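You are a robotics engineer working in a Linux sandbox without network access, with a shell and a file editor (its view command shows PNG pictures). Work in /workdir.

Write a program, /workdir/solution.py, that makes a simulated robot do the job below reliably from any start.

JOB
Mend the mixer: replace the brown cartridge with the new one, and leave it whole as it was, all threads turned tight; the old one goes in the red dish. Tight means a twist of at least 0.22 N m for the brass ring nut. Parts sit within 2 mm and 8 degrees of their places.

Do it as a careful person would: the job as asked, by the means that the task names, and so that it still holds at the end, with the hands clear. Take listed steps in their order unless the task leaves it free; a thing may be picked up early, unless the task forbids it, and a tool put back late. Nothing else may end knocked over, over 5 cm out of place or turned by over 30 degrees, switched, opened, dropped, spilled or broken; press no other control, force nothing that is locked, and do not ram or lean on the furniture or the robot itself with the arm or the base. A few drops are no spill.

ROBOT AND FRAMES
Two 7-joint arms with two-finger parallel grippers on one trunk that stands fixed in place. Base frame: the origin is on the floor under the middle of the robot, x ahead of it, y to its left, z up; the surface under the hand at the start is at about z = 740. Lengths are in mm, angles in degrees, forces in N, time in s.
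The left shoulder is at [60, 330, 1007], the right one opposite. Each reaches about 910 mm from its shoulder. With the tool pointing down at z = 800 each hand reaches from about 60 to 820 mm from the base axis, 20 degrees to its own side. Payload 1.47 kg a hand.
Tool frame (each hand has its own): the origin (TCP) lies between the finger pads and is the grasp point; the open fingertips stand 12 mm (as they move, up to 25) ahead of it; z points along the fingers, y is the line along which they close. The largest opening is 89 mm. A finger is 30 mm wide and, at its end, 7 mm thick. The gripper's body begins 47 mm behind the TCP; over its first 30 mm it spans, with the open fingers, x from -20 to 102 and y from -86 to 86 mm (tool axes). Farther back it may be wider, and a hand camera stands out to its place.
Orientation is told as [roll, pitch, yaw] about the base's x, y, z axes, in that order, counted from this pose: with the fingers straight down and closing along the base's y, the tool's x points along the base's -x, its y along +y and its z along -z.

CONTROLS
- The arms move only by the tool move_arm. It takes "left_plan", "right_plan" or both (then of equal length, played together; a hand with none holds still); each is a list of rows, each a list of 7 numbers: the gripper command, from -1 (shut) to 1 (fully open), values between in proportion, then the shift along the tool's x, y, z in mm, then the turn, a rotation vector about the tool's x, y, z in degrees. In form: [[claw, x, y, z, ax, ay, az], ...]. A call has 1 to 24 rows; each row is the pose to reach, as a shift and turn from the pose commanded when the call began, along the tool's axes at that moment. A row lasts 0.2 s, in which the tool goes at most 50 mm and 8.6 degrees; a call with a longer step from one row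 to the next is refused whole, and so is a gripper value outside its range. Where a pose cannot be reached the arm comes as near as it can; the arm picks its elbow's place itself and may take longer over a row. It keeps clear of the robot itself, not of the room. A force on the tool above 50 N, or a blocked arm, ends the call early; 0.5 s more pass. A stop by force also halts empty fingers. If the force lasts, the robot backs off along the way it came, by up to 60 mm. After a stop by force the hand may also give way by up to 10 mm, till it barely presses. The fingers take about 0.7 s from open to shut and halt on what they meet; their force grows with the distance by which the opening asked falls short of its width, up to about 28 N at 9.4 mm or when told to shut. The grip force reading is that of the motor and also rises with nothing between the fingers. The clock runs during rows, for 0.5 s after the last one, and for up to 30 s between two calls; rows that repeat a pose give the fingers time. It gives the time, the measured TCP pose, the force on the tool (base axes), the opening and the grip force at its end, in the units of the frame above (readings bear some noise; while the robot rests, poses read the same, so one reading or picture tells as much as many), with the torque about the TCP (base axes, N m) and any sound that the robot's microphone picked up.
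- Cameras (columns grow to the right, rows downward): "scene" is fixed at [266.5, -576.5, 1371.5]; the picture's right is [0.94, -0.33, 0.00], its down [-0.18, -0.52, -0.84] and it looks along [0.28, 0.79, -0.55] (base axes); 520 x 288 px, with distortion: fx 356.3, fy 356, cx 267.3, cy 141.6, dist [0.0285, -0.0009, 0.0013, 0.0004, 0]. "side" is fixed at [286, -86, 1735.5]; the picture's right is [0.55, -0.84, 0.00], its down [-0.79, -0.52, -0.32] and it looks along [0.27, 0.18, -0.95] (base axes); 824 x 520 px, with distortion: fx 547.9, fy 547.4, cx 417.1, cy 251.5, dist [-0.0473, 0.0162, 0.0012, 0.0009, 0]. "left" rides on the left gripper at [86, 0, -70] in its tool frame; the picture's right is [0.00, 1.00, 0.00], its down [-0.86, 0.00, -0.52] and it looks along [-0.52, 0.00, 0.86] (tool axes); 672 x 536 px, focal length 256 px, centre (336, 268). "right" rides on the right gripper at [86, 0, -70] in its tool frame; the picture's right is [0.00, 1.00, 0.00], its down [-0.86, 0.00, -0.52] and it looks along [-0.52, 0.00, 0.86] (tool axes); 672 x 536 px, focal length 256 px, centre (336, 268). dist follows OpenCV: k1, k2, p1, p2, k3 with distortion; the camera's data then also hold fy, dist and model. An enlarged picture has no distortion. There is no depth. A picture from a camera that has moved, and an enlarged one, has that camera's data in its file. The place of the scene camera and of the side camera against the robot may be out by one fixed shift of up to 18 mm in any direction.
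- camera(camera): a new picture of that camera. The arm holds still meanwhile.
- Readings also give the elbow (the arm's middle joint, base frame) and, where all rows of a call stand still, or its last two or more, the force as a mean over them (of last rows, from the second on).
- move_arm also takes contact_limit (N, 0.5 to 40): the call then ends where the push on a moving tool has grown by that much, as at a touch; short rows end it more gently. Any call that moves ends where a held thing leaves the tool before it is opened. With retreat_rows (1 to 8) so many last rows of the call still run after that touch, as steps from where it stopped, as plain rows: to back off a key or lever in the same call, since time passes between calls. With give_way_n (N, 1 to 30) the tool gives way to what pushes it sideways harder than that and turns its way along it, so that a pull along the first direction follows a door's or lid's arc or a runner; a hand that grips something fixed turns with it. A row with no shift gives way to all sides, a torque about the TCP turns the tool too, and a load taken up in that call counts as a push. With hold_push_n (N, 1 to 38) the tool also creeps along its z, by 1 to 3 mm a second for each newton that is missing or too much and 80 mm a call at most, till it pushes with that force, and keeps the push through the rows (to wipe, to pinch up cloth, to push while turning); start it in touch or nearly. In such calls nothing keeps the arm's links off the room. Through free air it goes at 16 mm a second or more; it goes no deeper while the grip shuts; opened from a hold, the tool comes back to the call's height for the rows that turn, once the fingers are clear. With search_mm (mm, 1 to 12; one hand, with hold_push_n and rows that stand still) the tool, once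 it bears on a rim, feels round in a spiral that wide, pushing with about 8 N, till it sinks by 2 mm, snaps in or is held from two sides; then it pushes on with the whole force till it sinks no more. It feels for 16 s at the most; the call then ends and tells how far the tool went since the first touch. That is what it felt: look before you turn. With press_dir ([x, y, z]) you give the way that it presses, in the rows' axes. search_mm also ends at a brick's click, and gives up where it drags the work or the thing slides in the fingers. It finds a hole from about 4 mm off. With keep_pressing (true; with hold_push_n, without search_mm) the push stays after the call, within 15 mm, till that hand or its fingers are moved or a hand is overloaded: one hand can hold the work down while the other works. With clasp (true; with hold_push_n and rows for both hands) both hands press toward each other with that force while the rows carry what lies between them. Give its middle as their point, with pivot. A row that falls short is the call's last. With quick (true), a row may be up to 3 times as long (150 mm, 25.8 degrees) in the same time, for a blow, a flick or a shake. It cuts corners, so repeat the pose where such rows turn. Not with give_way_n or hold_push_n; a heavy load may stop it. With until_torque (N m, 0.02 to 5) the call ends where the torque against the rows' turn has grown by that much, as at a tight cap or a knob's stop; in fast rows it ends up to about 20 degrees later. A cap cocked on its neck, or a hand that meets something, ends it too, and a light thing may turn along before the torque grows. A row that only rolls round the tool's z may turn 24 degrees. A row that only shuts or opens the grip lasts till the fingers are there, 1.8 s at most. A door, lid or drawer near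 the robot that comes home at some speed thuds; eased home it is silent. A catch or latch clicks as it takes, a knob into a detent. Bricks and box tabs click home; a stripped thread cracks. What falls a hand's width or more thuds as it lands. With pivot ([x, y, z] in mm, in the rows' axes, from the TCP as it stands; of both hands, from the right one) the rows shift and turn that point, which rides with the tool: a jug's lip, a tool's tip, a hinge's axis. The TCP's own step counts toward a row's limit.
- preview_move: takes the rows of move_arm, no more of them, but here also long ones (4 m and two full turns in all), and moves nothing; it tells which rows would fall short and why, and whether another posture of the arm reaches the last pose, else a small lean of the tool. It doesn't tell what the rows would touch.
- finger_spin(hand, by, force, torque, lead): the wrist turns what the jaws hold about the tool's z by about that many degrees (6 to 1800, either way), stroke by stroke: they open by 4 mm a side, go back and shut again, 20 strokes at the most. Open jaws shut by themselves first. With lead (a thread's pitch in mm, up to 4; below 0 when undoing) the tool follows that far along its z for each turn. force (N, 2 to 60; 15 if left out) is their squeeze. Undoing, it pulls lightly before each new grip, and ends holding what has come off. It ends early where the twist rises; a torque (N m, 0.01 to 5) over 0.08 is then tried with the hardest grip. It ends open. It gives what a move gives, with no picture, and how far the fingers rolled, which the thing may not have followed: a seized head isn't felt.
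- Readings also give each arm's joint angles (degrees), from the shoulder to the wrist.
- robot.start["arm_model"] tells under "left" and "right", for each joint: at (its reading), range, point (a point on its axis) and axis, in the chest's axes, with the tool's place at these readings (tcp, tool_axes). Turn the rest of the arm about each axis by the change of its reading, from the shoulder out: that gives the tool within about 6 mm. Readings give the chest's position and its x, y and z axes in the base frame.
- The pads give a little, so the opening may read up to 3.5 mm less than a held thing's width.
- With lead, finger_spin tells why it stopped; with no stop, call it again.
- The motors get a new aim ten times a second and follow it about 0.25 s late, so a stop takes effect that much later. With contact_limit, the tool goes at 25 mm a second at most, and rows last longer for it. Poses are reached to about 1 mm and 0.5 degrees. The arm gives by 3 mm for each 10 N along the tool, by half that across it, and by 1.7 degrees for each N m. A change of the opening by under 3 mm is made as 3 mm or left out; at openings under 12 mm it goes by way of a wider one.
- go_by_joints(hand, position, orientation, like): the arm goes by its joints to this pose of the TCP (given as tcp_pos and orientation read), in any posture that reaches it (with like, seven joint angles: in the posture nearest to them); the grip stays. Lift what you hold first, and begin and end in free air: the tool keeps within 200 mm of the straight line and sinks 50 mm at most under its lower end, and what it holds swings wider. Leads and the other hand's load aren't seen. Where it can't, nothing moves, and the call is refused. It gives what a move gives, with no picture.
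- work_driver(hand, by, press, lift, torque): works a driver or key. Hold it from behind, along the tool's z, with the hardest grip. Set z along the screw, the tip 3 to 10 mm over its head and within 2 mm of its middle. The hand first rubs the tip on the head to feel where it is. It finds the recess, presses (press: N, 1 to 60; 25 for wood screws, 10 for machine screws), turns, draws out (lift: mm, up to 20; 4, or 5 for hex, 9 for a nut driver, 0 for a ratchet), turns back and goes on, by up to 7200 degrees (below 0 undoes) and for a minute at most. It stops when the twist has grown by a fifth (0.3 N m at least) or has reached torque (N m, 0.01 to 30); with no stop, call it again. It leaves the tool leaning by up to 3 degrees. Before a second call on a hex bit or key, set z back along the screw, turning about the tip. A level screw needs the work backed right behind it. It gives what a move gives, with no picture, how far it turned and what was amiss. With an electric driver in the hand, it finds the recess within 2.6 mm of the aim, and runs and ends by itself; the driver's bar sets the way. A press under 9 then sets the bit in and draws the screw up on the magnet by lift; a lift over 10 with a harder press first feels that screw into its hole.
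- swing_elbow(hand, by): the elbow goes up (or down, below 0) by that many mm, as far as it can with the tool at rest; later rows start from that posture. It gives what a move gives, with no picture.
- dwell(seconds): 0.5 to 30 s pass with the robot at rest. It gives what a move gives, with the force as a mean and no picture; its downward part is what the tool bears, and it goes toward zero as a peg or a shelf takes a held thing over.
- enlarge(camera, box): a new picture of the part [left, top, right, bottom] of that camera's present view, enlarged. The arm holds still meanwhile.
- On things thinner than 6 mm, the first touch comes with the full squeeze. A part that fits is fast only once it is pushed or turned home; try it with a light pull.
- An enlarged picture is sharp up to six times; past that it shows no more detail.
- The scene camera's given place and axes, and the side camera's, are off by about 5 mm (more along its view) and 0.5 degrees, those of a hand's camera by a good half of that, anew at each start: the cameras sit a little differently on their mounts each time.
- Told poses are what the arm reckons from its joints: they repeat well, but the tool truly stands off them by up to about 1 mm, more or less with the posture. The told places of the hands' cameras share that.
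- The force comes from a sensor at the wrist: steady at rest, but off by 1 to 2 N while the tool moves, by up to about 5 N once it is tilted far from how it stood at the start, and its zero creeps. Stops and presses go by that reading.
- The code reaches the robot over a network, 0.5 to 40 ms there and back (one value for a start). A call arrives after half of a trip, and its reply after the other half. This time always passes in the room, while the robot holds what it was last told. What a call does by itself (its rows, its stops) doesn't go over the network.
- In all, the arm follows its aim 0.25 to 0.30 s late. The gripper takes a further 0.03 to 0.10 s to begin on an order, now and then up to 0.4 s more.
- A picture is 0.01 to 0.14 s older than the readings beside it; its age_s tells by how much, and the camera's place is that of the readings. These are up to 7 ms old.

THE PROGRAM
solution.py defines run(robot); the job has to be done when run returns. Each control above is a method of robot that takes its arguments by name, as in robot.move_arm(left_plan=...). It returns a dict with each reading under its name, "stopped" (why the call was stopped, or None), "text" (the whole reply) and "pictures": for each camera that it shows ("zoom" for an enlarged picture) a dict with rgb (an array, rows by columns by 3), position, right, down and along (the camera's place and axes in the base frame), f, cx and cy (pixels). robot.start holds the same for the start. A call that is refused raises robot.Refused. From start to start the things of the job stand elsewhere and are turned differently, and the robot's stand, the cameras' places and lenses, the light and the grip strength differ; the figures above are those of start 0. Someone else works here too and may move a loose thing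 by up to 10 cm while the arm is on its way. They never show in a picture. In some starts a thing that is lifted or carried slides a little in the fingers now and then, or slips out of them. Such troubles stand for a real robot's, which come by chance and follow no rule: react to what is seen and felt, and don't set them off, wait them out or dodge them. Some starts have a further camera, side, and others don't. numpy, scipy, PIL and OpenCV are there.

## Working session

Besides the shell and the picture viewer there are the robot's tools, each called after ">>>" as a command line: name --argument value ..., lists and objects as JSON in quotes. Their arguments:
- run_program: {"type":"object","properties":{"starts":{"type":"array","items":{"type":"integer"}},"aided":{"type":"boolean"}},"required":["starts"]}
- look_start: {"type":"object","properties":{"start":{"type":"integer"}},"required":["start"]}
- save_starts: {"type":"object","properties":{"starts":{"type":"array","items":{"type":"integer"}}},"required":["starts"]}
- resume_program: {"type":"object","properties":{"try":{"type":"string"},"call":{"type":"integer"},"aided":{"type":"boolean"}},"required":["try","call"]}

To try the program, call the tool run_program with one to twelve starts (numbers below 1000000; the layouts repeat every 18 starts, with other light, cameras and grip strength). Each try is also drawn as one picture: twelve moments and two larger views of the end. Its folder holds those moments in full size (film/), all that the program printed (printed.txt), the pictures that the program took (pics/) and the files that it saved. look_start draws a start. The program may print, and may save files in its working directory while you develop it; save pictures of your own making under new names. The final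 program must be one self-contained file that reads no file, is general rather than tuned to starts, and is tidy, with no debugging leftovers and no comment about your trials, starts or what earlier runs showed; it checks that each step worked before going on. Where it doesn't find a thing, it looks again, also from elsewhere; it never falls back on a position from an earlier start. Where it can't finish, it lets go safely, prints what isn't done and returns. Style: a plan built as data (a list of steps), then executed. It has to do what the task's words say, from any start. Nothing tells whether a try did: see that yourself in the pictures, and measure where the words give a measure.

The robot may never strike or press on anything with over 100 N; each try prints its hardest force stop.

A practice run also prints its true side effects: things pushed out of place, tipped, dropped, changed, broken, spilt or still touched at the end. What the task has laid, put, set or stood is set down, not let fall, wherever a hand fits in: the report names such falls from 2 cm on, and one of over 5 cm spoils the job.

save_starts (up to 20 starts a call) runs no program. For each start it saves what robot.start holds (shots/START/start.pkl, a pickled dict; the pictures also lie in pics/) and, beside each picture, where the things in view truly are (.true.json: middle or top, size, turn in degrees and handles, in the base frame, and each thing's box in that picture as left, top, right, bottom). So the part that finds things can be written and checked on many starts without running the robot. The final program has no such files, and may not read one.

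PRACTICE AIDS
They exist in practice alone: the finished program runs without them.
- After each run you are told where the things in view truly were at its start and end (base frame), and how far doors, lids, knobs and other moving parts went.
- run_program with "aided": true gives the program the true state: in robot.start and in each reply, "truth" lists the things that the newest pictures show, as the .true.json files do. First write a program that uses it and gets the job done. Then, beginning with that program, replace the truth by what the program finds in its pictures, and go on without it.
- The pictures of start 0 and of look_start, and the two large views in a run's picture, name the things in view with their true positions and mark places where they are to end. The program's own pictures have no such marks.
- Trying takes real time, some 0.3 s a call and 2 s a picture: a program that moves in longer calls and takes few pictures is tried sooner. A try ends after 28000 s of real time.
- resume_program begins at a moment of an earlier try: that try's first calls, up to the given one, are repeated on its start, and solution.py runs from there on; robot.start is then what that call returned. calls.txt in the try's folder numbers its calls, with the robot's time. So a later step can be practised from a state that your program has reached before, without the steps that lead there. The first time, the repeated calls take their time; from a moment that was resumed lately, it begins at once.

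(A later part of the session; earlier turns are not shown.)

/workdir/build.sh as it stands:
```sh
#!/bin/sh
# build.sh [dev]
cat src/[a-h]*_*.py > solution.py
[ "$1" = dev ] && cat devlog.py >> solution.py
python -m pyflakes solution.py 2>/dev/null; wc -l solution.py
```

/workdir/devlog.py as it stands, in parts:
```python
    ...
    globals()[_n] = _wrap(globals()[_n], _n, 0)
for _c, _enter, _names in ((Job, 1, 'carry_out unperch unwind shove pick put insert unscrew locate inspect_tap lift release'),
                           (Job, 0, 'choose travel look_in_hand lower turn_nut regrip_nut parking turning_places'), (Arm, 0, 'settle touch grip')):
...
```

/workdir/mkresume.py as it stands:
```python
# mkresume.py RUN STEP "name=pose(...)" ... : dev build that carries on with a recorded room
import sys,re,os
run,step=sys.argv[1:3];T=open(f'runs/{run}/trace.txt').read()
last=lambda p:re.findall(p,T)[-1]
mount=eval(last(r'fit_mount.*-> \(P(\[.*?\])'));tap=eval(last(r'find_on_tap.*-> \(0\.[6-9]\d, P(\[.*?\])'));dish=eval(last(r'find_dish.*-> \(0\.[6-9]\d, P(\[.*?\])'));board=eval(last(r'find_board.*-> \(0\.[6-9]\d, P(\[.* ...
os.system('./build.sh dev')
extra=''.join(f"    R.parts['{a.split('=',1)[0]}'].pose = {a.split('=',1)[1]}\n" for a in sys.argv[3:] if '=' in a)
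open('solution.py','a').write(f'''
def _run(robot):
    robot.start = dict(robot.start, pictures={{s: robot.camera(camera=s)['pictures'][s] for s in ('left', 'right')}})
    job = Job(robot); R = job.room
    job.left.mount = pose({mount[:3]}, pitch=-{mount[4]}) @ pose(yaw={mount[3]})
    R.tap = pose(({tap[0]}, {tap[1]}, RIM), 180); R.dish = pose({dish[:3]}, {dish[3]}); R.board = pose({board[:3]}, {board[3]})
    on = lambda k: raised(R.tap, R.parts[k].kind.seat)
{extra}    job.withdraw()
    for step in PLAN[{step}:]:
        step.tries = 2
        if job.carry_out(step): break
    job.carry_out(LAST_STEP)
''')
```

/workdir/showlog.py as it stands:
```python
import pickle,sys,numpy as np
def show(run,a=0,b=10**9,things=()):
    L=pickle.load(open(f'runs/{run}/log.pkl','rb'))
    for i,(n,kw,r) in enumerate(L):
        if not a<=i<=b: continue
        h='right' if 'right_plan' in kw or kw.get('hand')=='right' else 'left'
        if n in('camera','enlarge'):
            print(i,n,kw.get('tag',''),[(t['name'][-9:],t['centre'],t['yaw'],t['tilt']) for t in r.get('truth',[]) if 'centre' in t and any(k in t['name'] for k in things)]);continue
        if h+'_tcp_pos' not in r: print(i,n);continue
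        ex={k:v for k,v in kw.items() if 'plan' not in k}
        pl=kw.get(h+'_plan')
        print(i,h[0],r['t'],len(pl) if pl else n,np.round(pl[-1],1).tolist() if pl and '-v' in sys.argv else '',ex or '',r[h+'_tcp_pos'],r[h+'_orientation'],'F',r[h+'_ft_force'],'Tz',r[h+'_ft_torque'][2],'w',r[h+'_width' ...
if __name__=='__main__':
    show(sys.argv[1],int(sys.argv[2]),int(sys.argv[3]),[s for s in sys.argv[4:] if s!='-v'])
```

```bash
cd /workdir; python showlog.py 029_start3 50 58 | cut -c1-150; grep "find_part(new" runs/029_start3/trace.txt | tail -1; sed -i "s/'carry_out unperch/'carry_out unperch/" devlog.py
python mkresume.py 029_start3 5 "dome=on('dome')" "nut=on('nut')" "old=on('old')" "new=pose((0,0,0))"; grep -n "find_part(new" runs/029_start3/trace.txt | tail -2; tail -14 solution.py
```

```text
50 l 127.6 2   [577.3, -10.0, 906.5] [0.2, -0.3, -0.1] F [-0.1, 0.3, 0.4] Tz 0.01 w 44.9  
51 l 129.7 8  {'contact_limit': 16} [577.6, -9.6, 937.5] [0.2, -0.3, -0.1] F [-0.3, 0.0, -1.1] Tz 0.0 w 44.9  pop
52 enlarge  []
53 l 133.0 6   [530.7, -86.9, 957.1] [0.3, 0.0, -0.1] F [-0.1, -0.1, -0.1] Tz 0.0 w 61.2  
54 l 134.6 2   [530.8, -86.7, 957.1] [0.3, 0.0, -0.1] F [0.1, 0.0, 0.0] Tz 0.0 w 0.0  
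55 l 135.9 2   [530.8, -86.7, 957.1] [0.3, 0.0, -0.1] F [0.0, 0.1, 0.0] Tz 0.0 w 44.9  
56 l 138.1 8   [578.0, -10.1, 939.3] [-0.2, 0.1, -8.2] F [0.1, 0.1, 0.4] Tz 0.0 w 88.9  
57 camera  []
58 enlarge  []
  42  107.2     find_part(new cartridge, P[558.4, 136.3, 749.0, 140.0, 0.0]) -> (0.83, P[559.0, 137.0, 749.0, 139.0, 0.0])
1998 solution.py
43:  32   87.7     find_part(new cartridge, P[647.6, -109.6, 748.9, 144.7, 0.0]) -> (0.84, P[647.7, -109.7, 749.2, 144.9, 0.0])
60:  42  107.2     find_part(new cartridge, P[558.4, 136.3, 749.0, 140.0, 0.0]) -> (0.83, P[559.0, 137.0, 749.0, 139.0, 0.0])
    robot.start = dict(robot.start, pictures={s: robot.camera(camera=s)['pictures'][s] for s in ('left', 'right')})
    job = Job(robot); R = job.room
    job.left.mount = pose([84.9, 0.7, -70.8], pitch=-31.1) @ pose(yaw=90.4)
    R.tap = pose((577.5, -10.0, RIM), 180); R.dish = pose([630.2, -224.8, 749.0], 103.3); R.board = pose([558.6, -13.7, 749.0], -179.9)
    on = lambda k: raised(R.tap, R.parts[k].kind.seat)
    R.parts['dome'].pose = on('dome')
    R.parts['nut'].pose = on('nut')
    R.parts['old'].pose = on('old')
    R.parts['new'].pose = pose((0,0,0))
    job.withdraw()
    for step in PLAN[5:]:
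        step.tries = 2
        if job.carry_out(step): break
    job.carry_out(LAST_STEP)
```

```bash
cd /workdir; python mkresume.py 029_start3 5 "dome=on('dome')" "nut=on('nut')" "old=on('old')" "new=pose((559,137,749),139)"; sed -i "s/^    job.withdraw()$/    R.parts['lever'].last_place = np.array([530., -87, 800]); job.withdraw(); PLAN[6:] = [Step('ready', lambda job, p: job.make_ready(p, lambda _: [(0, raised(R.tap, 22))]), ('lever',))]/" solution.py; tail -6 solution.py
```

```text
1998 solution.py
    R.parts['new'].pose = pose((559,137,749),139)
    R.parts['lever'].last_place = np.array([530., -87, 800]); job.withdraw(); PLAN[6:] = [Step('ready', lambda job, p: job.make_ready(p, lambda _: [(0, raised(R.tap, 22))]), ('lever',))]
    for step in PLAN[5:]:
        step.tries = 2
        if job.carry_out(step): break
    job.carry_out(LAST_STEP)
```

>>> resume_program --try "029_start3" --call 55

```text
start 3: the program ran to its end; ended at 232 s after 45 calls; force stops 0; side effects: none; picture: runs/031_start3/film.png
truly, at the start (base frame, mm): new cartridge middle [649.0, -108.0, 787.0], turned -125.0 degrees; chrome dome cover middle [577.0, -10.0, 867.0], turned -90.0 degrees; chrome mixer lever middle [546.0, -10.0, 891.0], turned -90.0 degrees; red dish top [632.0, -226.0, 753.0], turned 13.0 degrees; mixer tap body middle [553.0, -10.0, 803.0], turned -90.0 degrees; blue work board middle [555.0, -10.0, 744.0], turned -90.0 degrees
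truly, at the end (base frame, mm): new cartridge middle [561.0, 138.0, 787.0], turned -130.0 degrees; brass ring nut middle [577.0, -10.0, 860.0], turned -90.0 degrees; chrome dome cover middle [577.0, -10.0, 867.0], turned -90.0 degrees; chrome mixer lever middle [625.0, 217.0, 762.0], turned -165.0 degrees; brown cartridge middle [576.0, -10.0, 857.0], turned -90.0 degrees; red dish top [634.0, -228.0, 753.0], turned 14.0 degrees
```

```bash
cd /workdir; cut -c1-215 runs/031_start3/trace.txt
```

```text
   3  141.2 travel(left, T[330.0, 330.0, 1097.0, 30.0, 0.0, 0.0], 89.00) -> None at T[330.7, 329.9, 1095.9, 29.8, 0.1, -0.2] w 88.9 F [0.0, 0.0, 0.4] tw 0.00 
   4  143.4 travel(right, T[330.0, -330.0, 1097.0, -30.0, 0.0, 0.0], 89.00) -> None at T[330.4, -329.9, 1097.0, -30.2, 0.2, -0.0] w 88.9 F [-0.1, 0.4, 0.0] tw 0.00 
   4  143.4 carry_out(pull off the lever)
   4  143.4   locate(lever)
   5  148.6     travel(left, T[530.0, -87.0, 959.0, -11.6, 0.0, 0.0], 89.00) -> None at T[530.2, -86.8, 959.1, -11.8, -0.2, 0.1] w 88.9 F [0.0, -0.2, 0.4] tw 0.00 
   6  148.6     candidates(lever, list1, [530.0, -87.0, 769.0]) -> list5
   7  148.6     find_part(lever, P[522.0, -123.0, 749.0, 180.0, 0.0]) -> (0.00, P[523.2, -124.2, 749.0, -133.8, 0.0])
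   7  148.6     find_part(lever, P[522.0, -123.0, 775.0, -0.0, 180.0]) -> (0.77, P[522.9, -124.1, 774.9, -125.3, 180.0])
   7  148.6 carry_out(ready)
   7  148.6   locate(lever)
   7  148.6   choose(lever, list1) -> None
   7  148.6   parking(lever) -> list300
   7  148.6   choose(lever, list300) -> None
   7  148.6   parking(lever) -> list300
   7  148.6   turning_places(lever, 1) -> list300
   7  148.6   choose(lever, list300) -> None
   7  148.6   turning_places(lever, 2) -> list40
   7  148.6   choose(lever, list40) -> Move(149 left hold P[5.7, -3.3, -3.5, 150.0, 16.0] -> P[483.2, 236.2, 775.0, -120.0, 180.0])
   7  148.6   pick(lever, Move(149 left hold P[5.7, -3.3, -3.5, 150.0, 16.0] -> P[483.2, 236.2, 775.0, -120.0, 180.0]))
  10  165.8     travel(left, T[522.3, -130.6, 813.8, -95.3, 16.0, 0.0], 66.80) -> None at T[522.2, -130.1, 813.2, -95.3, 15.8, 0.1] w 66.7 F [0.0, 0.1, 0.3] tw 0.00 
  11  165.8     find_part(lever, P[522.9, -124.1, 774.9, -125.3, 180.0]) -> (0.89, P[523.5, -126.0, 774.6, -125.1, 180.0])
  13  168.0     settle(left, T[522.9, -132.5, 813.6, -95.1, 16.0, 0.0], 1.20) -> None at T[522.9, -132.2, 813.1, -94.8, 15.7, 0.2] w 66.7 F [0.1, 0.4, 0.3] tw 0.00 
  14  170.1     touch(left, T[522.9, -132.5, 778.1, -95.1, 16.0, 0.0], 5, 5) -> False at T[523.3, -131.7, 777.0, -94.8, 15.8, 0.1] w 66.7 F [-0.1, 0.1, 0.3] tw 0.00 
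  15  170.1     find_part(lever, P[523.5, -126.0, 774.6, -125.1, 180.0]) -> (0.83, P[523.3, -126.3, 774.3, -125.2, 180.0])
  16  171.5     settle(left, T[522.7, -132.8, 777.8, -95.2, 16.0, -0.0]) -> None at T[523.0, -132.8, 777.8, -95.3, 15.7, 0.2] w 66.7 F [-0.1, 0.2, 0.5] tw 0.00 
  17  172.9     grip(left, 0) -> None at T[522.9, -132.9, 777.9, -95.3, 15.7, 0.1] w 44.5 F [0.1, 0.0, 0.3] tw 0.00 
  17  172.9     lift(left, lever, 35.00)
  18  175.2       touch(left, T[522.7, -132.8, 812.8, -95.2, 16.0, 0.0], 16, 4) -> False at T[523.1, -132.4, 812.8, -95.2, 15.8, 0.1] w 44.5 F [0.1, 0.1, -1.2] tw 0.01 
  19  175.2       find_in_hand(T[523.5, -125.8, 809.2, 54.9, -0.1, 0.0]) -> (0.80, T[523.7, -124.9, 810.6, 55.9, -1.8, 1.0])
  19  175.2       look_in_hand(left) -> True hold P[6.5, -3.6, -2.5, 151.1, 13.7]
  19  175.2     = lift -> True
  19  175.2   = pick -> True
  19  175.2   put(left)
  20  181.3     travel(left, T[483.1, 228.7, 812.5, -91.1, 13.7, 0.1]) -> None at T[484.2, 228.9, 812.8, -91.1, 13.7, 0.2] w 44.5 F [-0.1, 0.2, -0.8] tw 0.00 
  21  181.3     find_in_hand(T[484.3, 236.3, 810.3, 59.9, -0.0, -0.1]) -> (0.80, T[484.2, 236.0, 809.7, 58.6, 0.8, -0.2])
  21  181.3     look_in_hand(left) -> True hold P[6.1, -3.6, -3.1, 149.6, 14.5]
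  23  187.0     touch(left, T[483.3, 229.1, 767.1, -89.6, 14.5, 0.4], 3, 2.50) -> True at T[484.1, 229.0, 778.2, -90.0, 14.4, 0.4] w 44.5 F [0.1, -0.2, -0.1] tw 0.00 
  23  187.0     lower(left, T[483.3, 229.1, 778.1, -89.6, 14.5, 0.4], 4) -> 0.15 at T[484.1, 229.0, 778.2, -90.0, 14.4, 0.4] w 44.5 F [0.1, -0.2, -0.1] tw 0.00 
  23  187.0     release(left, P[483.2, 236.2, 775.0, -120.0, 180.0])
  24  188.1       grip(left, 66.80) -> None at T[484.1, 229.0, 778.2, -90.0, 14.4, 0.4] w 66.7 F [0.0, -0.1, 0.2] tw -0.01 
  26  189.1     find_part(lever, P[483.2, 236.2, 775.0, -120.0, 180.0]) -> (0.85, P[484.2, 235.9, 774.7, -120.8, 180.0])
  26  189.1   = put -> True
  26  189.1   locate(lever)
  26  189.1   locate(lever)
  26  189.1   choose(lever, list1) -> None
  26  189.1   parking(lever) -> list300
  26  189.1   choose(lever, list300) -> None
  26  189.1   parking(lever) -> list300
  26  189.1   turning_places(lever, 1) -> list300
  26  189.1   choose(lever, list300) -> Move(169 left hold P[61.5, 0.0, 0.4, -180.0, 72.0] -> P[635.3, 178.7, 766.2, -75.0, 50.0])
  26  189.1   pick(lever, Move(169 left hold P[61.5, 0.0, 0.4, -180.0, 72.0] -> P[635.3, 178.7, 766.2, -75.0, 50.0]))
  27  195.1     travel(left, T[452.7, 183.0, 809.8, -120.8, 72.0, -0.0], 42.00) -> None at T[452.9, 182.5, 809.6, -120.2, 72.1, 0.2] w 42.1 F [0.1, 0.2, -0.1] tw 0.01 
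  28  195.1     find_part(lever, P[484.2, 235.9, 774.7, -120.8, 180.0]) -> (0.79, P[484.7, 236.4, 774.5, -120.9, 180.0])
  28  195.1     settle(left, T[453.1, 183.6, 809.6, -120.9, 72.0, 0.0], 1.20) -> None at T[452.9, 182.5, 809.6, -120.2, 72.1, 0.2] w 42.1 F [0.1, 0.2, -0.1] tw 0.01 
  29  197.8     touch(left, T[453.1, 183.6, 774.1, -120.9, 72.0, 0.0], 5, 5) -> False at T[453.1, 183.7, 774.2, -120.3, 72.1, 0.2] w 42.1 F [0.0, 0.0, 0.0] tw 0.01 
  30  197.8     find_part(lever, P[484.7, 236.4, 774.5, -120.9, 180.0]) -> (0.72, P[484.9, 236.6, 774.3, -120.9, 180.0])
  30  197.8     find_part(lever, P[484.7, 236.4, 748.5, 59.1, 0.0]) -> (0.00, P[486.0, 237.6, 748.4, -123.6, 0.0])
  30  197.8     settle(left, T[453.3, 183.8, 773.9, -120.9, 72.0, 0.0]) -> None at T[453.1, 183.7, 774.2, -120.3, 72.1, 0.2] w 42.1 F [0.0, 0.0, 0.0] tw 0.01 
  31  200.2     grip(left, 0) -> None at T[453.1, 183.5, 774.5, -120.4, 72.0, 0.2] w 19.9 F [-0.1, -0.1, 0.3] tw 0.01 
  31  200.2     lift(left, lever, 35.00)
  32  202.5       touch(left, T[453.1, 183.6, 809.1, -120.9, 72.0, 0.0], 16, 4) -> False at T[453.1, 182.9, 809.6, -120.5, 72.0, 0.2] w 19.9 F [0.0, 0.3, -1.1] tw -0.02 
  33  202.5       find_in_hand(T[485.0, 236.0, 809.4, 59.0, -0.0, 0.0]) -> (0.77, T[483.1, 233.6, 811.4, 59.2, -1.5, -0.2])
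  33  202.5       look_in_hand(left) -> True hold P[59.0, -0.2, 0.3, 179.9, 70.5]
  33  202.5     = lift -> True
  33  202.5   = pick -> True
  33  202.5   put(left)
  35  210.7     travel(left, T[625.7, 215.1, 846.6, -75.1, -59.5, 0.0]) -> None at T[625.8, 215.1, 847.3, -75.5, -59.5, 0.7] w 19.9 F [0.0, 0.1, -1.2] tw -0.01 
  36  210.7     find_in_hand(P[635.8, 178.7, 802.0, -75.1, 50.0]) -> (0.82, P[636.8, 175.3, 801.0, -74.7, 48.6])
  36  210.7     look_in_hand(left) -> True hold P[62.0, 0.5, -0.3, -179.7, 71.9]
  38  216.3     touch(left, T[624.4, 217.3, 802.5, -76.0, -58.1, 1.2], 3, 2.50) -> True at T[624.9, 217.1, 813.1, -75.7, -58.4, 0.9] w 19.9 F [0.1, 0.0, 0.5] tw -0.03 
  38  216.3     lower(left, T[624.4, 217.3, 813.5, -76.0, -58.1, 1.2], 4) -> -0.43 at T[624.9, 217.1, 813.1, -75.7, -58.4, 0.9] w 19.9 F [0.1, 0.0, 0.5] tw -0.03 
  38  216.3     release(left, P[633.3, 186.4, 749.0, 105.0, 0.0])
  39  217.6       grip(left, 42.00) -> None at T[624.9, 217.0, 813.3, -76.1, -58.0, 1.4] w 42.5 F [0.1, 0.2, 0.0] tw -0.02 
  41  218.6     find_part(lever, P[633.3, 186.4, 749.0, 105.0, 0.0]) -> (0.77, P[632.8, 186.6, 748.9, 105.4, 0.0])
  41  218.6   = put -> True
  41  218.6   locate(lever)
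  41  218.6   locate(lever)
  41  218.6   choose(lever, list1) -> Move(48 left hold P[0.0, -0.0, 28.2, -15.0, 180.0] -> P[577.5, -10.0, 879.0, 180.0, 0.0])
  41  218.6 carry_out(take the hands away)
  44  231.7   travel(left, T[330.0, 330.0, 1097.0, 30.0, 0.0, 0.0], 89.00) -> None at T[328.8, 330.0, 1096.2, 30.2, 0.1, -0.4] w 88.9 F [0.2, 0.4, 0.3] tw -0.01 
  45  232.5   travel(right, T[330.0, -330.0, 1097.0, -30.0, 0.0, 0.0], 89.00) -> None at T[330.3, -330.1, 1097.0, -30.2, 0.2, -0.0] w 88.9 F [-0.3, 0.3, -0.2] tw 0.00 
```

View /workdir/runs/031_start3/film.png

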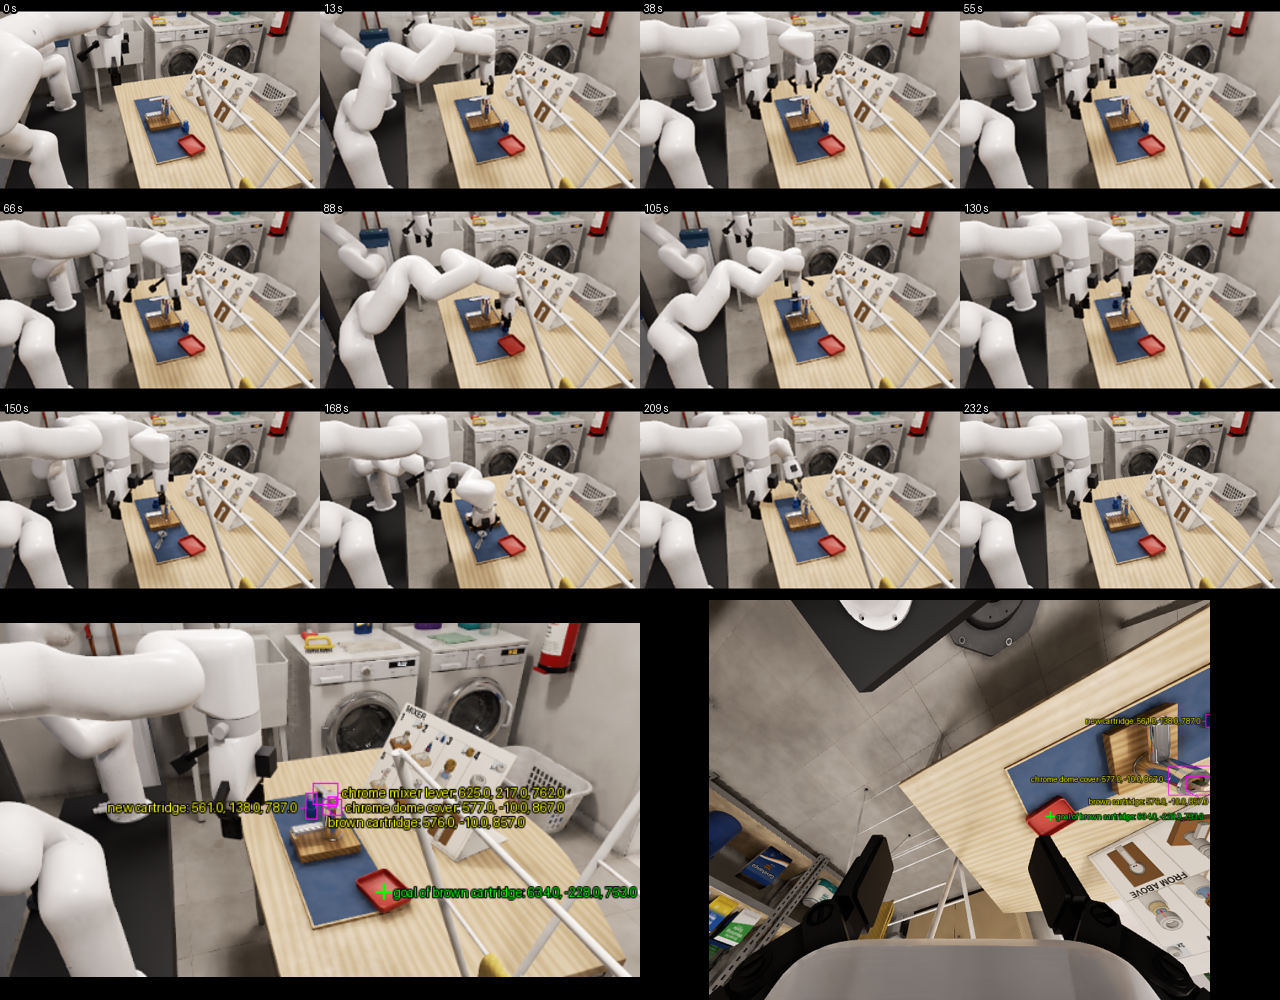

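```bash
cd /workdir; ls; cat build.sh; wc -l src/*; ls runs | tail -30
```

```text
ax.pkl
base.py
build.sh
cal010.pkl
common.py
dev_drop.py
dev_slip.py
dev_tumble.py
devlog.py
ed1.py
ed2.py
ed3.py
fuzz.py
fuzz2.py
fuzz3.py
fuzz4.py
lib.py
mkresume.py
mock.py
mont.py
mounts.pkl
pics
runs
rv.py
shots
showlog.py
solution.py
solution_030.py
src
src_016
src_023
src_026
src_029
start0
sub.py
summ.py
t1.py
t10.py
t11.py
t12.py
t13.py
t14.py
t15.py
t16.py
t17.py
t18.py
t19.py
t2.py
t20.py
t21.py
t22.py
t23.py
t24.py
t25.py
t26.py
t27.py
t28.py
t3.py
t30.py
t32.py
t33.py
t34.py
t35.py
t36.py
t37.py
t38.py
t39.py
t4.py
t40.py
t41.py
t42.py
t43.py
t44.py
t45.py
t46.pkl
t46.py
t47.py
t5.py
t6.py
t7.py
t8.py
t9.py
t_cal.py
v
#!/bin/sh
# build.sh [dev]
cat src/[a-h]*_*.py > solution.py
[ "$1" = dev ] && cat devlog.py >> solution.py
python -m pyflakes solution.py 2>/dev/null; wc -l solution.py
  149 src/a_head.py
  178 src/b_shapes.py
  160 src/c_vision.py
  198 src/d_find.py
  202 src/e_arm.py
  134 src/f_room.py
  268 src/g1_scout.py
  433 src/g2_hand.py
  207 src/h_job.py
 1929 total
026_start82
026_start83
027_start0
027_start5
027_start9
028_start0
028_start15
028_start2
028_start7
029_start1
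029_start10
029_start11
029_start12
029_start14
029_start3
029_start6
029_start8
030_start84
030_start85
030_start86
030_start87
030_start88
030_start89
030_start90
030_start91
030_start92
030_start93
030_start94
030_start95
031_start3
```

```bash
cd /workdir; cat src/a_head.py src/b_shapes.py src/c_vision.py
```

```text
"""Mend the mixer tap: take it apart, swap the cartridge and build it up again.

The hand cameras find every part by matching a small edge model of it, on the table as well
as between the fingers.  The job is the list of steps in PLAN, at the end of this file.
Lengths are in mm, angles in degrees, forces in N; a pose is a 4 x 4 matrix.
"""
import contextlib
import copy
import itertools
import math
from dataclasses import dataclass, replace

import cv2
import numpy as np
from scipy.optimize import least_squares
from scipy.spatial.transform import Rotation

TABLE = 740.0
BOARD = TABLE + 9
DISH_FLOOR = BOARD + 4
BLOCK_TOP = BOARD + 26
RIM = BOARD + 108
THREAD_PITCH = 1.5
MAX_OPENING = 89.0
STANDING, LYING, UPSIDE_DOWN = range(3)


class Trouble(Exception):
    """A step cannot be finished."""


# ---------------------------------------------------------------- geometry

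def pose(at=(0, 0, 0), yaw=0.0, pitch=0.0, roll=0.0):
    result = np.eye(4)
    result[:3, :3] = Rotation.from_euler('xyz', [roll, pitch, yaw], degrees=True).as_matrix()
    result[:3, 3] = at
    return result


def tool_pose(at, yaw=0.0, pitch=0.0, roll=0.0):
    """The pose of a hand; with all angles zero its fingers point straight down."""
    return pose(at, yaw, pitch, roll) @ np.diag([-1.0, 1.0, -1.0, 1.0])


def tool_angles(tool):
    """Yaw, pitch and roll of a hand."""
    upright = tool[:3, :3] @ np.diag([-1.0, 1.0, -1.0])
    return Rotation.from_matrix(upright).as_euler('xyz', degrees=True)[::-1]


def moved(frame, shift=(0, 0, 0), turn=(0, 0, 0)):
    """The frame shifted, and turned about its own origin, along the outer axes."""
    result = frame.copy()
    result[:3, :3] = Rotation.from_rotvec(turn, degrees=True).as_matrix() @ frame[:3, :3]
    result[:3, 3] += shift
    return result


def unit(vectors):
    return vectors / (np.linalg.norm(vectors, axis=-1, keepdims=True) + 1e-9)


def turn_onto(one, other):
    """The shortest rotation vector that turns one direction into the other."""
    normal = np.cross(one, other)
    return unit(normal) * math.degrees(math.atan2(np.linalg.norm(normal), np.dot(one, other)))


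def apply(frame, points):
    return np.asarray(points, float) @ frame[:3, :3].T + frame[:3, 3]


def inverse(frame):
    return np.linalg.inv(frame)


def place_of(frame):
    return frame[:3, 3].copy()


def heading(frame):
    return math.degrees(math.atan2(frame[1, 0], frame[0, 0]))


def tilt(frame):
    return math.degrees(math.acos(np.clip(frame[2, 2], -1, 1)))


def attitude(frame):
    """By how many quarter turns a part is tipped over: STANDING, LYING or UPSIDE_DOWN."""
    return round(tilt(frame) / 90)


def askew(frame):
    """Whether a part leans on something, between two attitudes."""
    return abs(wrap(tilt(frame), 90)) > 7


def axis_heading(frame):
    """The way that a lying part's top points."""
    return math.degrees(math.atan2(frame[1, 2], frame[0, 2]))


def raised(frame, height):
    result = frame.copy()
    result[..., 2, 3] += height
    return result


def turn_between(one, other):
    """The rotation vector that turns one frame into the other, along the outer axes."""
    return Rotation.from_matrix(other[:3, :3] @ one[:3, :3].T).as_rotvec(degrees=True)


def differ(one, other, shift, turn):
    return (np.linalg.norm(place_of(other) - place_of(one)) > shift
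            or np.linalg.norm(turn_between(one, other)) > turn)


def straight(start, goal, step=40.0, turn=8.0):
    """Poses from start to goal, at most step and turn apart."""
    shift, rotation = place_of(goal) - place_of(start), turn_between(start, goal)
    count = math.ceil(max(np.linalg.norm(shift) / step, np.linalg.norm(rotation) / turn, 1))
    return [moved(start, shift * k / count, rotation * k / count) for k in range(1, count + 1)]


def apart(one, other):
    """Level distance between the origins of two frames."""
    return float(np.linalg.norm(one[:2, 3] - other[:2, 3]))


def wrap(angle, period=360.0):
    return (angle + period / 2) % period - period / 2


def span(half, step):
    return np.arange(-round(half / step), round(half / step) + 1) * step


def grid(*axes):
    return np.stack(np.meshgrid(*axes, indexing='ij'), -1).reshape(-1, len(axes)).astype(float)


def level(angle, radius=1.0):
    angle = np.radians(angle)
    return np.stack([np.cos(angle), np.sin(angle), 0 * angle], -1) * radius


# ---------------------------------------------------------------- models of the things
# A model's origin is the middle of its foot; x points along its handle, key or spout.

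def ring(radius, z, corners=48, at=(0, 0)):
    return polygon(level(np.arange(corners) * 360 / corners, radius) + [*at, z])


def polygon(points):
    return list(zip(points, np.roll(points, -1, axis=0)))


def rectangle(x0, x1, half_width, z):
    return polygon([(x0, -half_width, z), (x1, -half_width, z), (x1, half_width, z), (x0, half_width, z)])


def mirrored(start, end):
    return [(start, end), (np.multiply(start, (1, -1, 1)), np.multiply(end, (1, -1, 1)))]


@dataclass
class Shape:
    """Edges to look for, and the solids that may hide them."""
    edges: list
    walls: list = ()      # (radius, z0, z1): round walls, seen by their outline
    tubes: list = ()      # (inner radius, outer radius, z0, z1)
    boxes: list = ()      # (lowest corner, highest corner)

    def outline(self, eye, spacing):
        """Points on the edges that show from eye, and the edges' directions there."""
        segments = list(self.edges)
        bearing = math.degrees(math.atan2(eye[1], eye[0]))
        for radius, z0, z1 in self.walls:
            graze = math.degrees(math.acos(min(1.0, radius / math.hypot(*eye[:2]))))
            for foot in level(bearing + np.array([-graze, graze]), radius):
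                segments.append((foot + (0, 0, z0), foot + (0, 0, z1)))
        start, end = np.array(segments, float).transpose(1, 0, 2)
        length = np.linalg.norm(end - start, axis=1)
        marks = np.arange(spacing / 2, length.sum(), spacing)
        index = np.searchsorted(np.cumsum(length), marks)
        along = (end - start)[index] / length[index, None]
        points = end[index] - along * (np.cumsum(length)[index] - marks)[:, None]
        shown = self.shows(points, eye)
        return points[shown], along[shown]

    def shows(self, points, eye):
        ray = (eye - points) / np.linalg.norm(eye - points, axis=1, keepdims=True)
        probe = points[:, None] + ray[:, None] * np.geomspace(1, 90, 40)[:, None]
        radius, z = np.hypot(probe[..., 0], probe[..., 1]), probe[..., 2]
        hidden = np.zeros(z.shape, bool)
        for inner, outer, z0, z1 in self.tubes:
            hidden |= (radius >= inner) & (radius < outer - 0.3) & (z > z0) & (z < z1 - 0.2)
        for low, high in self.boxes:
            hidden |= ((probe > np.add(low, 0.2)) & (probe < np.subtract(high, 0.2))).all(-1)
        return ~hidden.any(1)


def cartridge(edges, walls=(), boxes=()):
    rings = ring(17.5, 0.5) + ring(17.5, 28.9) + ring(12, 30) + ring(12, 54.9) + ring(11.1, 56)
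    return Shape(rings + edges, [(17.5, 1, 29), (12, 30, 55), *walls], [(0, 17.5, 0, 29.3), (0, 12, 0, 55.3)],
                 [((-5, -5, 55), (5, 5, 74)), *boxes])


DOTS = np.array([(10, -5, 26.2), (10, 5, 26.2)])      # the lever's red dot and its blue dot
KEY_SPOTS = np.array([(17.8, -2, 30), (17.8, 2, 30), (19, 0, 8), (19, 0, 16), (19, 0, 24)])
SHOULDER_SPOTS = level(np.arange(0, 360, 45), 14.5) + (0, 0, 30)
BODY_SPOTS = np.vstack([SHOULDER_SPOTS, SHOULDER_SPOTS * (0.75, 0.75, 0.5)])
NECK_SPOTS = level(np.arange(0, 360, 45), 9.2) + (0, 0, 56)
STEM_EDGES = (rectangle(-5, 5, 5, 56) + rectangle(-3.9, 3.9, 3.9, 76)
              + [((x, y, 56), (x, y, 72)) for x in (-5, 5) for y in (-5, 5)])
KEY_EDGES = mirrored((19, 4, 1), (19, 4, 29)) + [((16.2, -4, 30), (16.2, 4, 30))]

DOT_RINGS = Shape(ring(2.8, DOTS[0, 2], 12, DOTS[0, :2]) + ring(2.8, DOTS[1, 2], 12, DOTS[1, :2]))
HUB = Shape(ring(20.5, 26) + ring(22.5, 24), tubes=[(0, 22.5, 0, 24), (0, 20.5, 0, 26)])
LEVER = Shape(HUB.edges + DOT_RINGS.edges + mirrored((24, 10, 22.8), (82, 10, 22.8)),
              tubes=HUB.tubes, boxes=[((18, -8, 15), (84, 8, 25))])
SOLE = Shape(ring(21.8, 0) + ring(7.8, 0), tubes=HUB.tubes)
FALLEN_LEVER = Shape(SOLE.edges + mirrored((24, 9.7, 20), (82, 9.7, 20)), tubes=HUB.tubes, boxes=LEVER.boxes)
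DOME = Shape(ring(13.4, 20) + ring(22, 19.7) + ring(24.5, 16), tubes=[(14, 24.5, 0, 16), (14, 22, 0, 19.7)])
FALLEN_DOME = Shape(DOME.edges + ring(24.5, 0) + ring(21.4, 0) + ring(13.4, 17.5), [(24.5, 0, 16)],
                    [(21.7, 24.5, 0.2, 16), (19.5, 24.5, 5, 16), (18, 23, 14, 18), (13.8, 22, 17.7, 19.7)])
NUT = Shape(ring(12.7, 22.3, 12) + ring(19.9, 22.6, 12) + ring(20.2, 7.6),
            tubes=[(13.4, 19.2, 8, 22), (13.4, 20.2, 0, 7.6)])
ROUND_NUT = Shape(ring(12.4, 22.3) + ring(19.5, 22.6))
FALLEN_NUT = Shape(ROUND_NUT.edges + ring(20, 7.8) + ring(20.1, 0) + ring(14.5, 0) + ring(12.4, 1.2),
                   [(20.1, 0, 7.6), (19.5, 8, 22)], [(14.8, 20.1, 0.2, 7.8), (13, 19.3, 1.4, 22.3)])
CARTRIDGE = cartridge(STEM_EDGES + KEY_EDGES, boxes=[((16, -4, 0), (19, 4, 30))])
ROUND_CARTRIDGE = cartridge([], walls=[(5.8, 57, 75)])
STEM = Shape(STEM_EDGES, boxes=CARTRIDGE.boxes)
MOUTH = Shape(ring(20.6, -0.4) + ring(24.5, -0.5))
NECK = Shape(ring(12, 54.9) + ring(11.1, 56) + STEM_EDGES, [(12, 38, 55)], CARTRIDGE.tubes, CARTRIDGE.boxes)
BLOCK = Shape(rectangle(-60, 100, 60, -82.6), tubes=[(0, 26, -80, 20)], boxes=[((0, -14, -60), (115, 14, -15))])
DISH = Shape(rectangle(-54, 54, 44, 21))
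BOARD_TOP = Shape(rectangle(-100, 100, 265, 0))


@dataclass(eq=False)
class Kind:
    """What is known of a kind of part."""
    shape: Shape
    rough: Shape          # the same all round, for the first search
    fallen: Shape         # the same all round, for when it does not stand
    attitudes: tuple      # the attitudes in which it is looked for
    radius: float         # its axis' height when it lies
    bulk: list            # (x0, x1, radius, z0, z1): the room that it takes
    period: float         # the turn after which it looks alike; 0 if it is round
    spins: range          # turns of the hand about it at which the jaws can take it
    width: float          # the opening that the jaws read when they hold it
    tips: float           # the fingertips' height over its foot when it is held,
    lowest: float         # and the least height of their corners
    seat: float           # its foot's height over the tap's rim when it is home,
    rest: float           # when it has been put on but not yet made fast,
    gate: float           # just before it enters the close fit,
    clear: float          # and when it is lifted clear of the tap
    pull: float           # the force that may be used to lift it off

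    @property
    def height(self):
        return max(block[4] for block in self.bulk)

    def resting(self, how):
        """Its pose over its footing when it is tipped over by so many quarter turns."""
        cos, sin, _ = level(90 * how)
        return pose((0, 0, self.radius * sin + self.height * max(-cos, 0)), pitch=90 * how)

    def centred(self, how):
        """The same, with its middle over the origin."""
        return pose((-self.height / 2 * level(90 * how)[1], 0, 0)) @ self.resting(how)

    def footing(self, frame):
        """A level frame on the floor under the part; x runs along the part if it lies."""
        how = attitude(frame)
        yaw = (heading(frame), axis_heading(frame), heading(frame) + 180)[how]
        return pose(place_of(frame) - place_of(self.resting(how)), yaw)

    def levelled(self, frame):
        return self.footing(frame) @ self.resting(attitude(frame))

    def bed(self, frame):
        """The footing, tipped along with a part that is askew."""
        ideal = self.levelled(frame)
        return moved(ideal, turn=turn_onto(ideal[:3, 2], frame[:3, 2])) @ inverse(self.resting(attitude(frame)))

    def seen_as(self, frame):
        """The kind as it is recognised in this pose: only the lever's turn is told when it does not stand."""
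        if self is LEVER_KIND and attitude(frame) != STANDING:
            return replace(self, shape=FALLEN_LEVER, rough=self.fallen)
        if self is LEVER_KIND or attitude(frame) == STANDING and not askew(frame):
            return self
        return replace(self, shape=self.fallen, rough=self.fallen, period=0)


LEVER_KIND = Kind(LEVER, HUB, SOLE, (STANDING, UPSIDE_DOWN), 22.5, [(0, 0, 22.5, 0, 26), (25, 75, 11, 14, 26)],
                  period=360, spins=range(-30, 31, 15), width=44.8, tips=4.5, lowest=2.5,
                  seat=21, rest=22, gate=36, clear=44, pull=16)
DOME_KIND = Kind(DOME, DOME, FALLEN_DOME, (STANDING, LYING, UPSIDE_DOWN), 24.5, [(0, 0, 24.5, 0, 20)],
                 period=0, spins=range(-180, 180, 15), width=47.2, tips=5, lowest=2.5,
                 seat=0, rest=1, gate=19, clear=44, pull=16)
NUT_KIND = Kind(NUT, ROUND_NUT, FALLEN_NUT, (STANDING, LYING, UPSIDE_DOWN), 20, [(0, 0, 20.5, 0, 23)],
                period=30, spins=range(-180, 180, 30), width=38.6, tips=7, lowest=2.5,
                seat=-8, rest=-3.5, gate=21, clear=44, pull=7)
CARTRIDGE_KIND = Kind(CARTRIDGE, ROUND_CARTRIDGE, ROUND_CARTRIDGE, (STANDING, LYING), 17.5,
                      [(0, 0, 19, 0, 30), (0, 0, 12, 30, 76)],
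                      period=360, spins=range(-180, 180, 15), width=24, tips=41, lowest=32,
                      seat=-38, rest=-38, gate=-6, clear=7, pull=9)

HANDLE_WIDTH = 20.0
ON_RIM = pose((-22.5, 0, 0), pitch=-50) @ pose((22.5, 0, 0))      # from here the lever falls onto its foot


@dataclass(eq=False)
class Part:
    name: str
    kind: Kind
    blue: bool = False
    pose: np.ndarray = None           # none while it is carried or missing
    last_place: np.ndarray = None     # where to look first when it is missing


# ---------------------------------------------------------------- seeing

CAMERA_MOUNT = pose((86, 0, -70), pitch=-31.16) @ pose(yaw=90)


def hand_boxes(opening):
    """The palm, the fingers and their links as boxes in the tool frame."""
    half, tip = opening / 2, fingertip(opening)
    boxes = [((-25, -90, -90), (28, 90, -45))]
    for side in (-1, 1):
        for depth, back, front in ((8, 16, -1), (12, 38, 16), (20, 52, 37), (32, 62, 48), (45, 70, 58)):
            y0, y1 = sorted((side * half, side * (half + depth)))
            boxes.append(((-16, y0, tip - back), (16, y1, tip - front)))
    return boxes


def fingertip(opening):
    """How far the fingertips stand ahead of the TCP."""
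    return float(np.interp(opening, [24, 40, 56, 70, 89], [25.4, 24.4, 22.2, 18.9, 12.6]))


class View:
    """A hand camera's picture with the camera's pose."""

    def __init__(self, picture, tool, mount, opening):
        self.rgb = np.asarray(picture['rgb'], np.float32)
        self.focal = picture['f']
        self.centre = np.array([picture['cx'], picture['cy']])
        self.size = np.array(self.rgb.shape[1::-1])
        self.tool, self.mount, self.opening = tool, mount, opening
        self.fields = {}

    @property
    def camera(self):
        return self.tool @ self.mount

    def masked(self, kept):
        """The same view, faded to plain grey where kept goes from 1 to 0."""
        other = copy.copy(self)
        other.rgb, other.fields = (120 + (self.rgb - 120) * kept[..., None]).astype(np.float32), {}
        return other

    def project(self, points):
        local = apply(inverse(self.camera), points)
        return self.centre + self.focal * local[..., :2] / np.maximum(local[..., 2:], 1.0)

    def on_plane(self, pixels, z):
        rays = np.insert((np.asarray(pixels) - self.centre) / self.focal, 2, 1, axis=-1) @ self.camera[:3, :3].T
        eye = place_of(self.camera)
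        return eye + rays * ((z - eye[2]) / np.minimum(rays[..., 2:], -1e-3))

    def scale(self, point):
        """Pixels for each mm at this point."""
        return self.focal / max(30.0, apply(inverse(self.camera), point)[2])

    def shows(self, points):
        """Whether the points are in the picture and not behind the hand."""
        pixels = self.project(points)
        free = ((pixels > 1) & (pixels < self.size - 2)).all(-1)
        eye = place_of(self.mount)
        ray = apply(inverse(self.tool), points) - eye + 1e-9
        for corners in hand_boxes(self.opening):
            low, high = ((np.array(corner) - eye) / ray for corner in corners)
            free &= np.minimum(low, high).max(-1) > np.minimum(np.maximum(low, high).min(-1), 1)
        return free

    def sample(self, pixels, image=None):
        count = pixels.size // 2
        sheet = np.zeros((count // 1000 + 1, 1000, 2), np.float32)
        sheet.reshape(-1, 2)[:count] = pixels.reshape(-1, 2)
        values = cv2.remap(self.rgb if image is None else image, sheet, None, cv2.INTER_LINEAR)
        return values.reshape(sheet.size // 2, -1)[:count].reshape(pixels.shape[:-1] + (-1,))

    def colours(self, points):
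        return self.sample(self.project(points))

    def edge_field(self, blur):
        """Edge direction at each pixel as (cos, sin) of its double angle, short where it is weak."""
        blur = round(max(blur, 0.7), 1)
        if blur not in self.fields:
            image = cv2.GaussianBlur(np.log(self.rgb + 25), (0, 0), blur)
            gx, gy = (cv2.Sobel(image, -1, *order, scale=blur / 8) for order in ((1, 0), (0, 1)))
            xx, yy, xy = (gx * gx).sum(2), (gy * gy).sum(2), (gx * gy).sum(2)
            self.fields[blur] = np.dstack([xx - yy, 2 * xy]) / (xx + yy + 0.04 ** 2)[..., None]
        return self.fields[blur]

    def edge_points(self, shape, frame, spacing):
        """A shape's visible edge points in the room, with the edges' normals in the picture."""
        points, along = shape.outline(apply(inverse(frame), place_of(self.camera)), spacing)
        points, ahead = apply(frame, points), apply(frame, points + 0.1 * along)
        tangent = self.project(ahead) - self.project(points)
        normal = tangent[:, ::-1] * (1, -1) / (np.linalg.norm(tangent, axis=1, keepdims=True) + 1e-9)
        return points, normal

    def scores(self, shape, frame, shifts, step, wary=False):
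        """How well the shape's edges are met (1 at best) for each shift; wary gives no credit for mere stripes."""
        scale = self.scale(place_of(frame))
        points, normal = self.edge_points(shape, frame, max(1.5, 2 / scale, step))
        shown = self.shows(points) | (np.abs(shifts).max() > 15)
        count = max(shown.sum(), 0.7 * len(shown), 1)
        if not shown.any():
            return np.zeros(len(shifts))
        points, (nx, ny) = points[shown], normal[shown].T
        found = self.sample(self.project(points + shifts[:, None]), self.edge_field(0.6 * step * scale))
        wanted = np.c_[nx * nx - ny * ny, 2 * nx * ny]
        return np.tensordot(found, wanted - wary * wanted.mean(0)) / count

    def score(self, shape, frame):
        return float(self.scores(shape, frame, np.zeros((1, 3)), 0.6)[0])

    def scan(self, shape, frames, shifts, step, wary=False):
        """The best shift of each frame, as (score, frame), best first."""
        found = []
        for frame in frames:
            scores = self.scores(shape, frame, shifts, step, wary)
            found.append((float(scores.max()), moved(frame, shifts[scores.argmax()])))
        return sorted(found, key=lambda hit: -hit[0])

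    def refine(self, shape, frame, slack, axes=np.eye(3), reaches=(2, 1.4, 1, 0.7, 0.5, 0.5)):
        """Pull the shape onto the picture's edges; slack holds three shifts and three turns along axes."""
        image = np.log(self.rgb + 25)
        scale = self.scale(place_of(frame))
        change = np.zeros(6)

        def changed(by):
            return moved(frame, axes @ by[:3], axes @ by[3:])

        for reach in reaches:
            now = changed(change)
            points, normal = self.edge_points(shape, now, max(0.7, 1.5 / scale))
            shown = self.shows(points)
            if shown.sum() < 12:
                break
            points, normal = points[shown], normal[shown]
            pixels = self.project(points)
            reach = max(reach * scale, 1.5)
            offsets = np.linspace(-1.5, 1.5, 25) * reach
            soft = cv2.GaussianBlur(image, (0, 0), max(0.6, reach / 5))
            profile = self.sample(pixels[:, None] + normal[:, None] * offsets[:, None], soft)
            slope = np.linalg.norm(np.gradient(profile, axis=1), axis=2)
            peak = (slope >= np.roll(slope, 1, 1)) & (slope >= np.roll(slope, -1, 1))
            peak[:, [0, -1]] = False
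            merit = peak * np.sqrt(slope) * np.exp(-0.5 * (offsets / reach) ** 2)
            best, rows = merit.argmax(1).clip(1, 23), np.arange(len(points))
            before, top, after = (slope[rows, best + k] for k in (-1, 0, 1))
            fraction = (0.5 * (after - before) / np.maximum(2 * top - before - after, 1e-9)).clip(-0.5, 0.5)
            miss = (offsets[best] + fraction * reach / 8) / scale
            weight = peak.any(1) * top ** 2 / (top ** 2 + 0.015 ** 2)
            local = apply(inverse(now), points)
            jacobian = np.stack([((self.project(apply(changed(change + 0.01 * unit), local)) - pixels)
                                  * normal).sum(1) / 0.01 / scale for unit in np.eye(6)], 1)
            stiffness, step = np.diag(np.asarray(slack, float) ** -2), np.zeros(6)
            for _ in range(5):
                trust = weight / (1 + ((miss - jacobian @ step) / (0.35 * reach / scale)) ** 2) / 0.7 ** 2
                step = np.linalg.solve(jacobian.T * trust @ jacobian + stiffness,
                                       jacobian.T * trust @ miss - stiffness @ change)
            change = change + step
        return changed(change)
```

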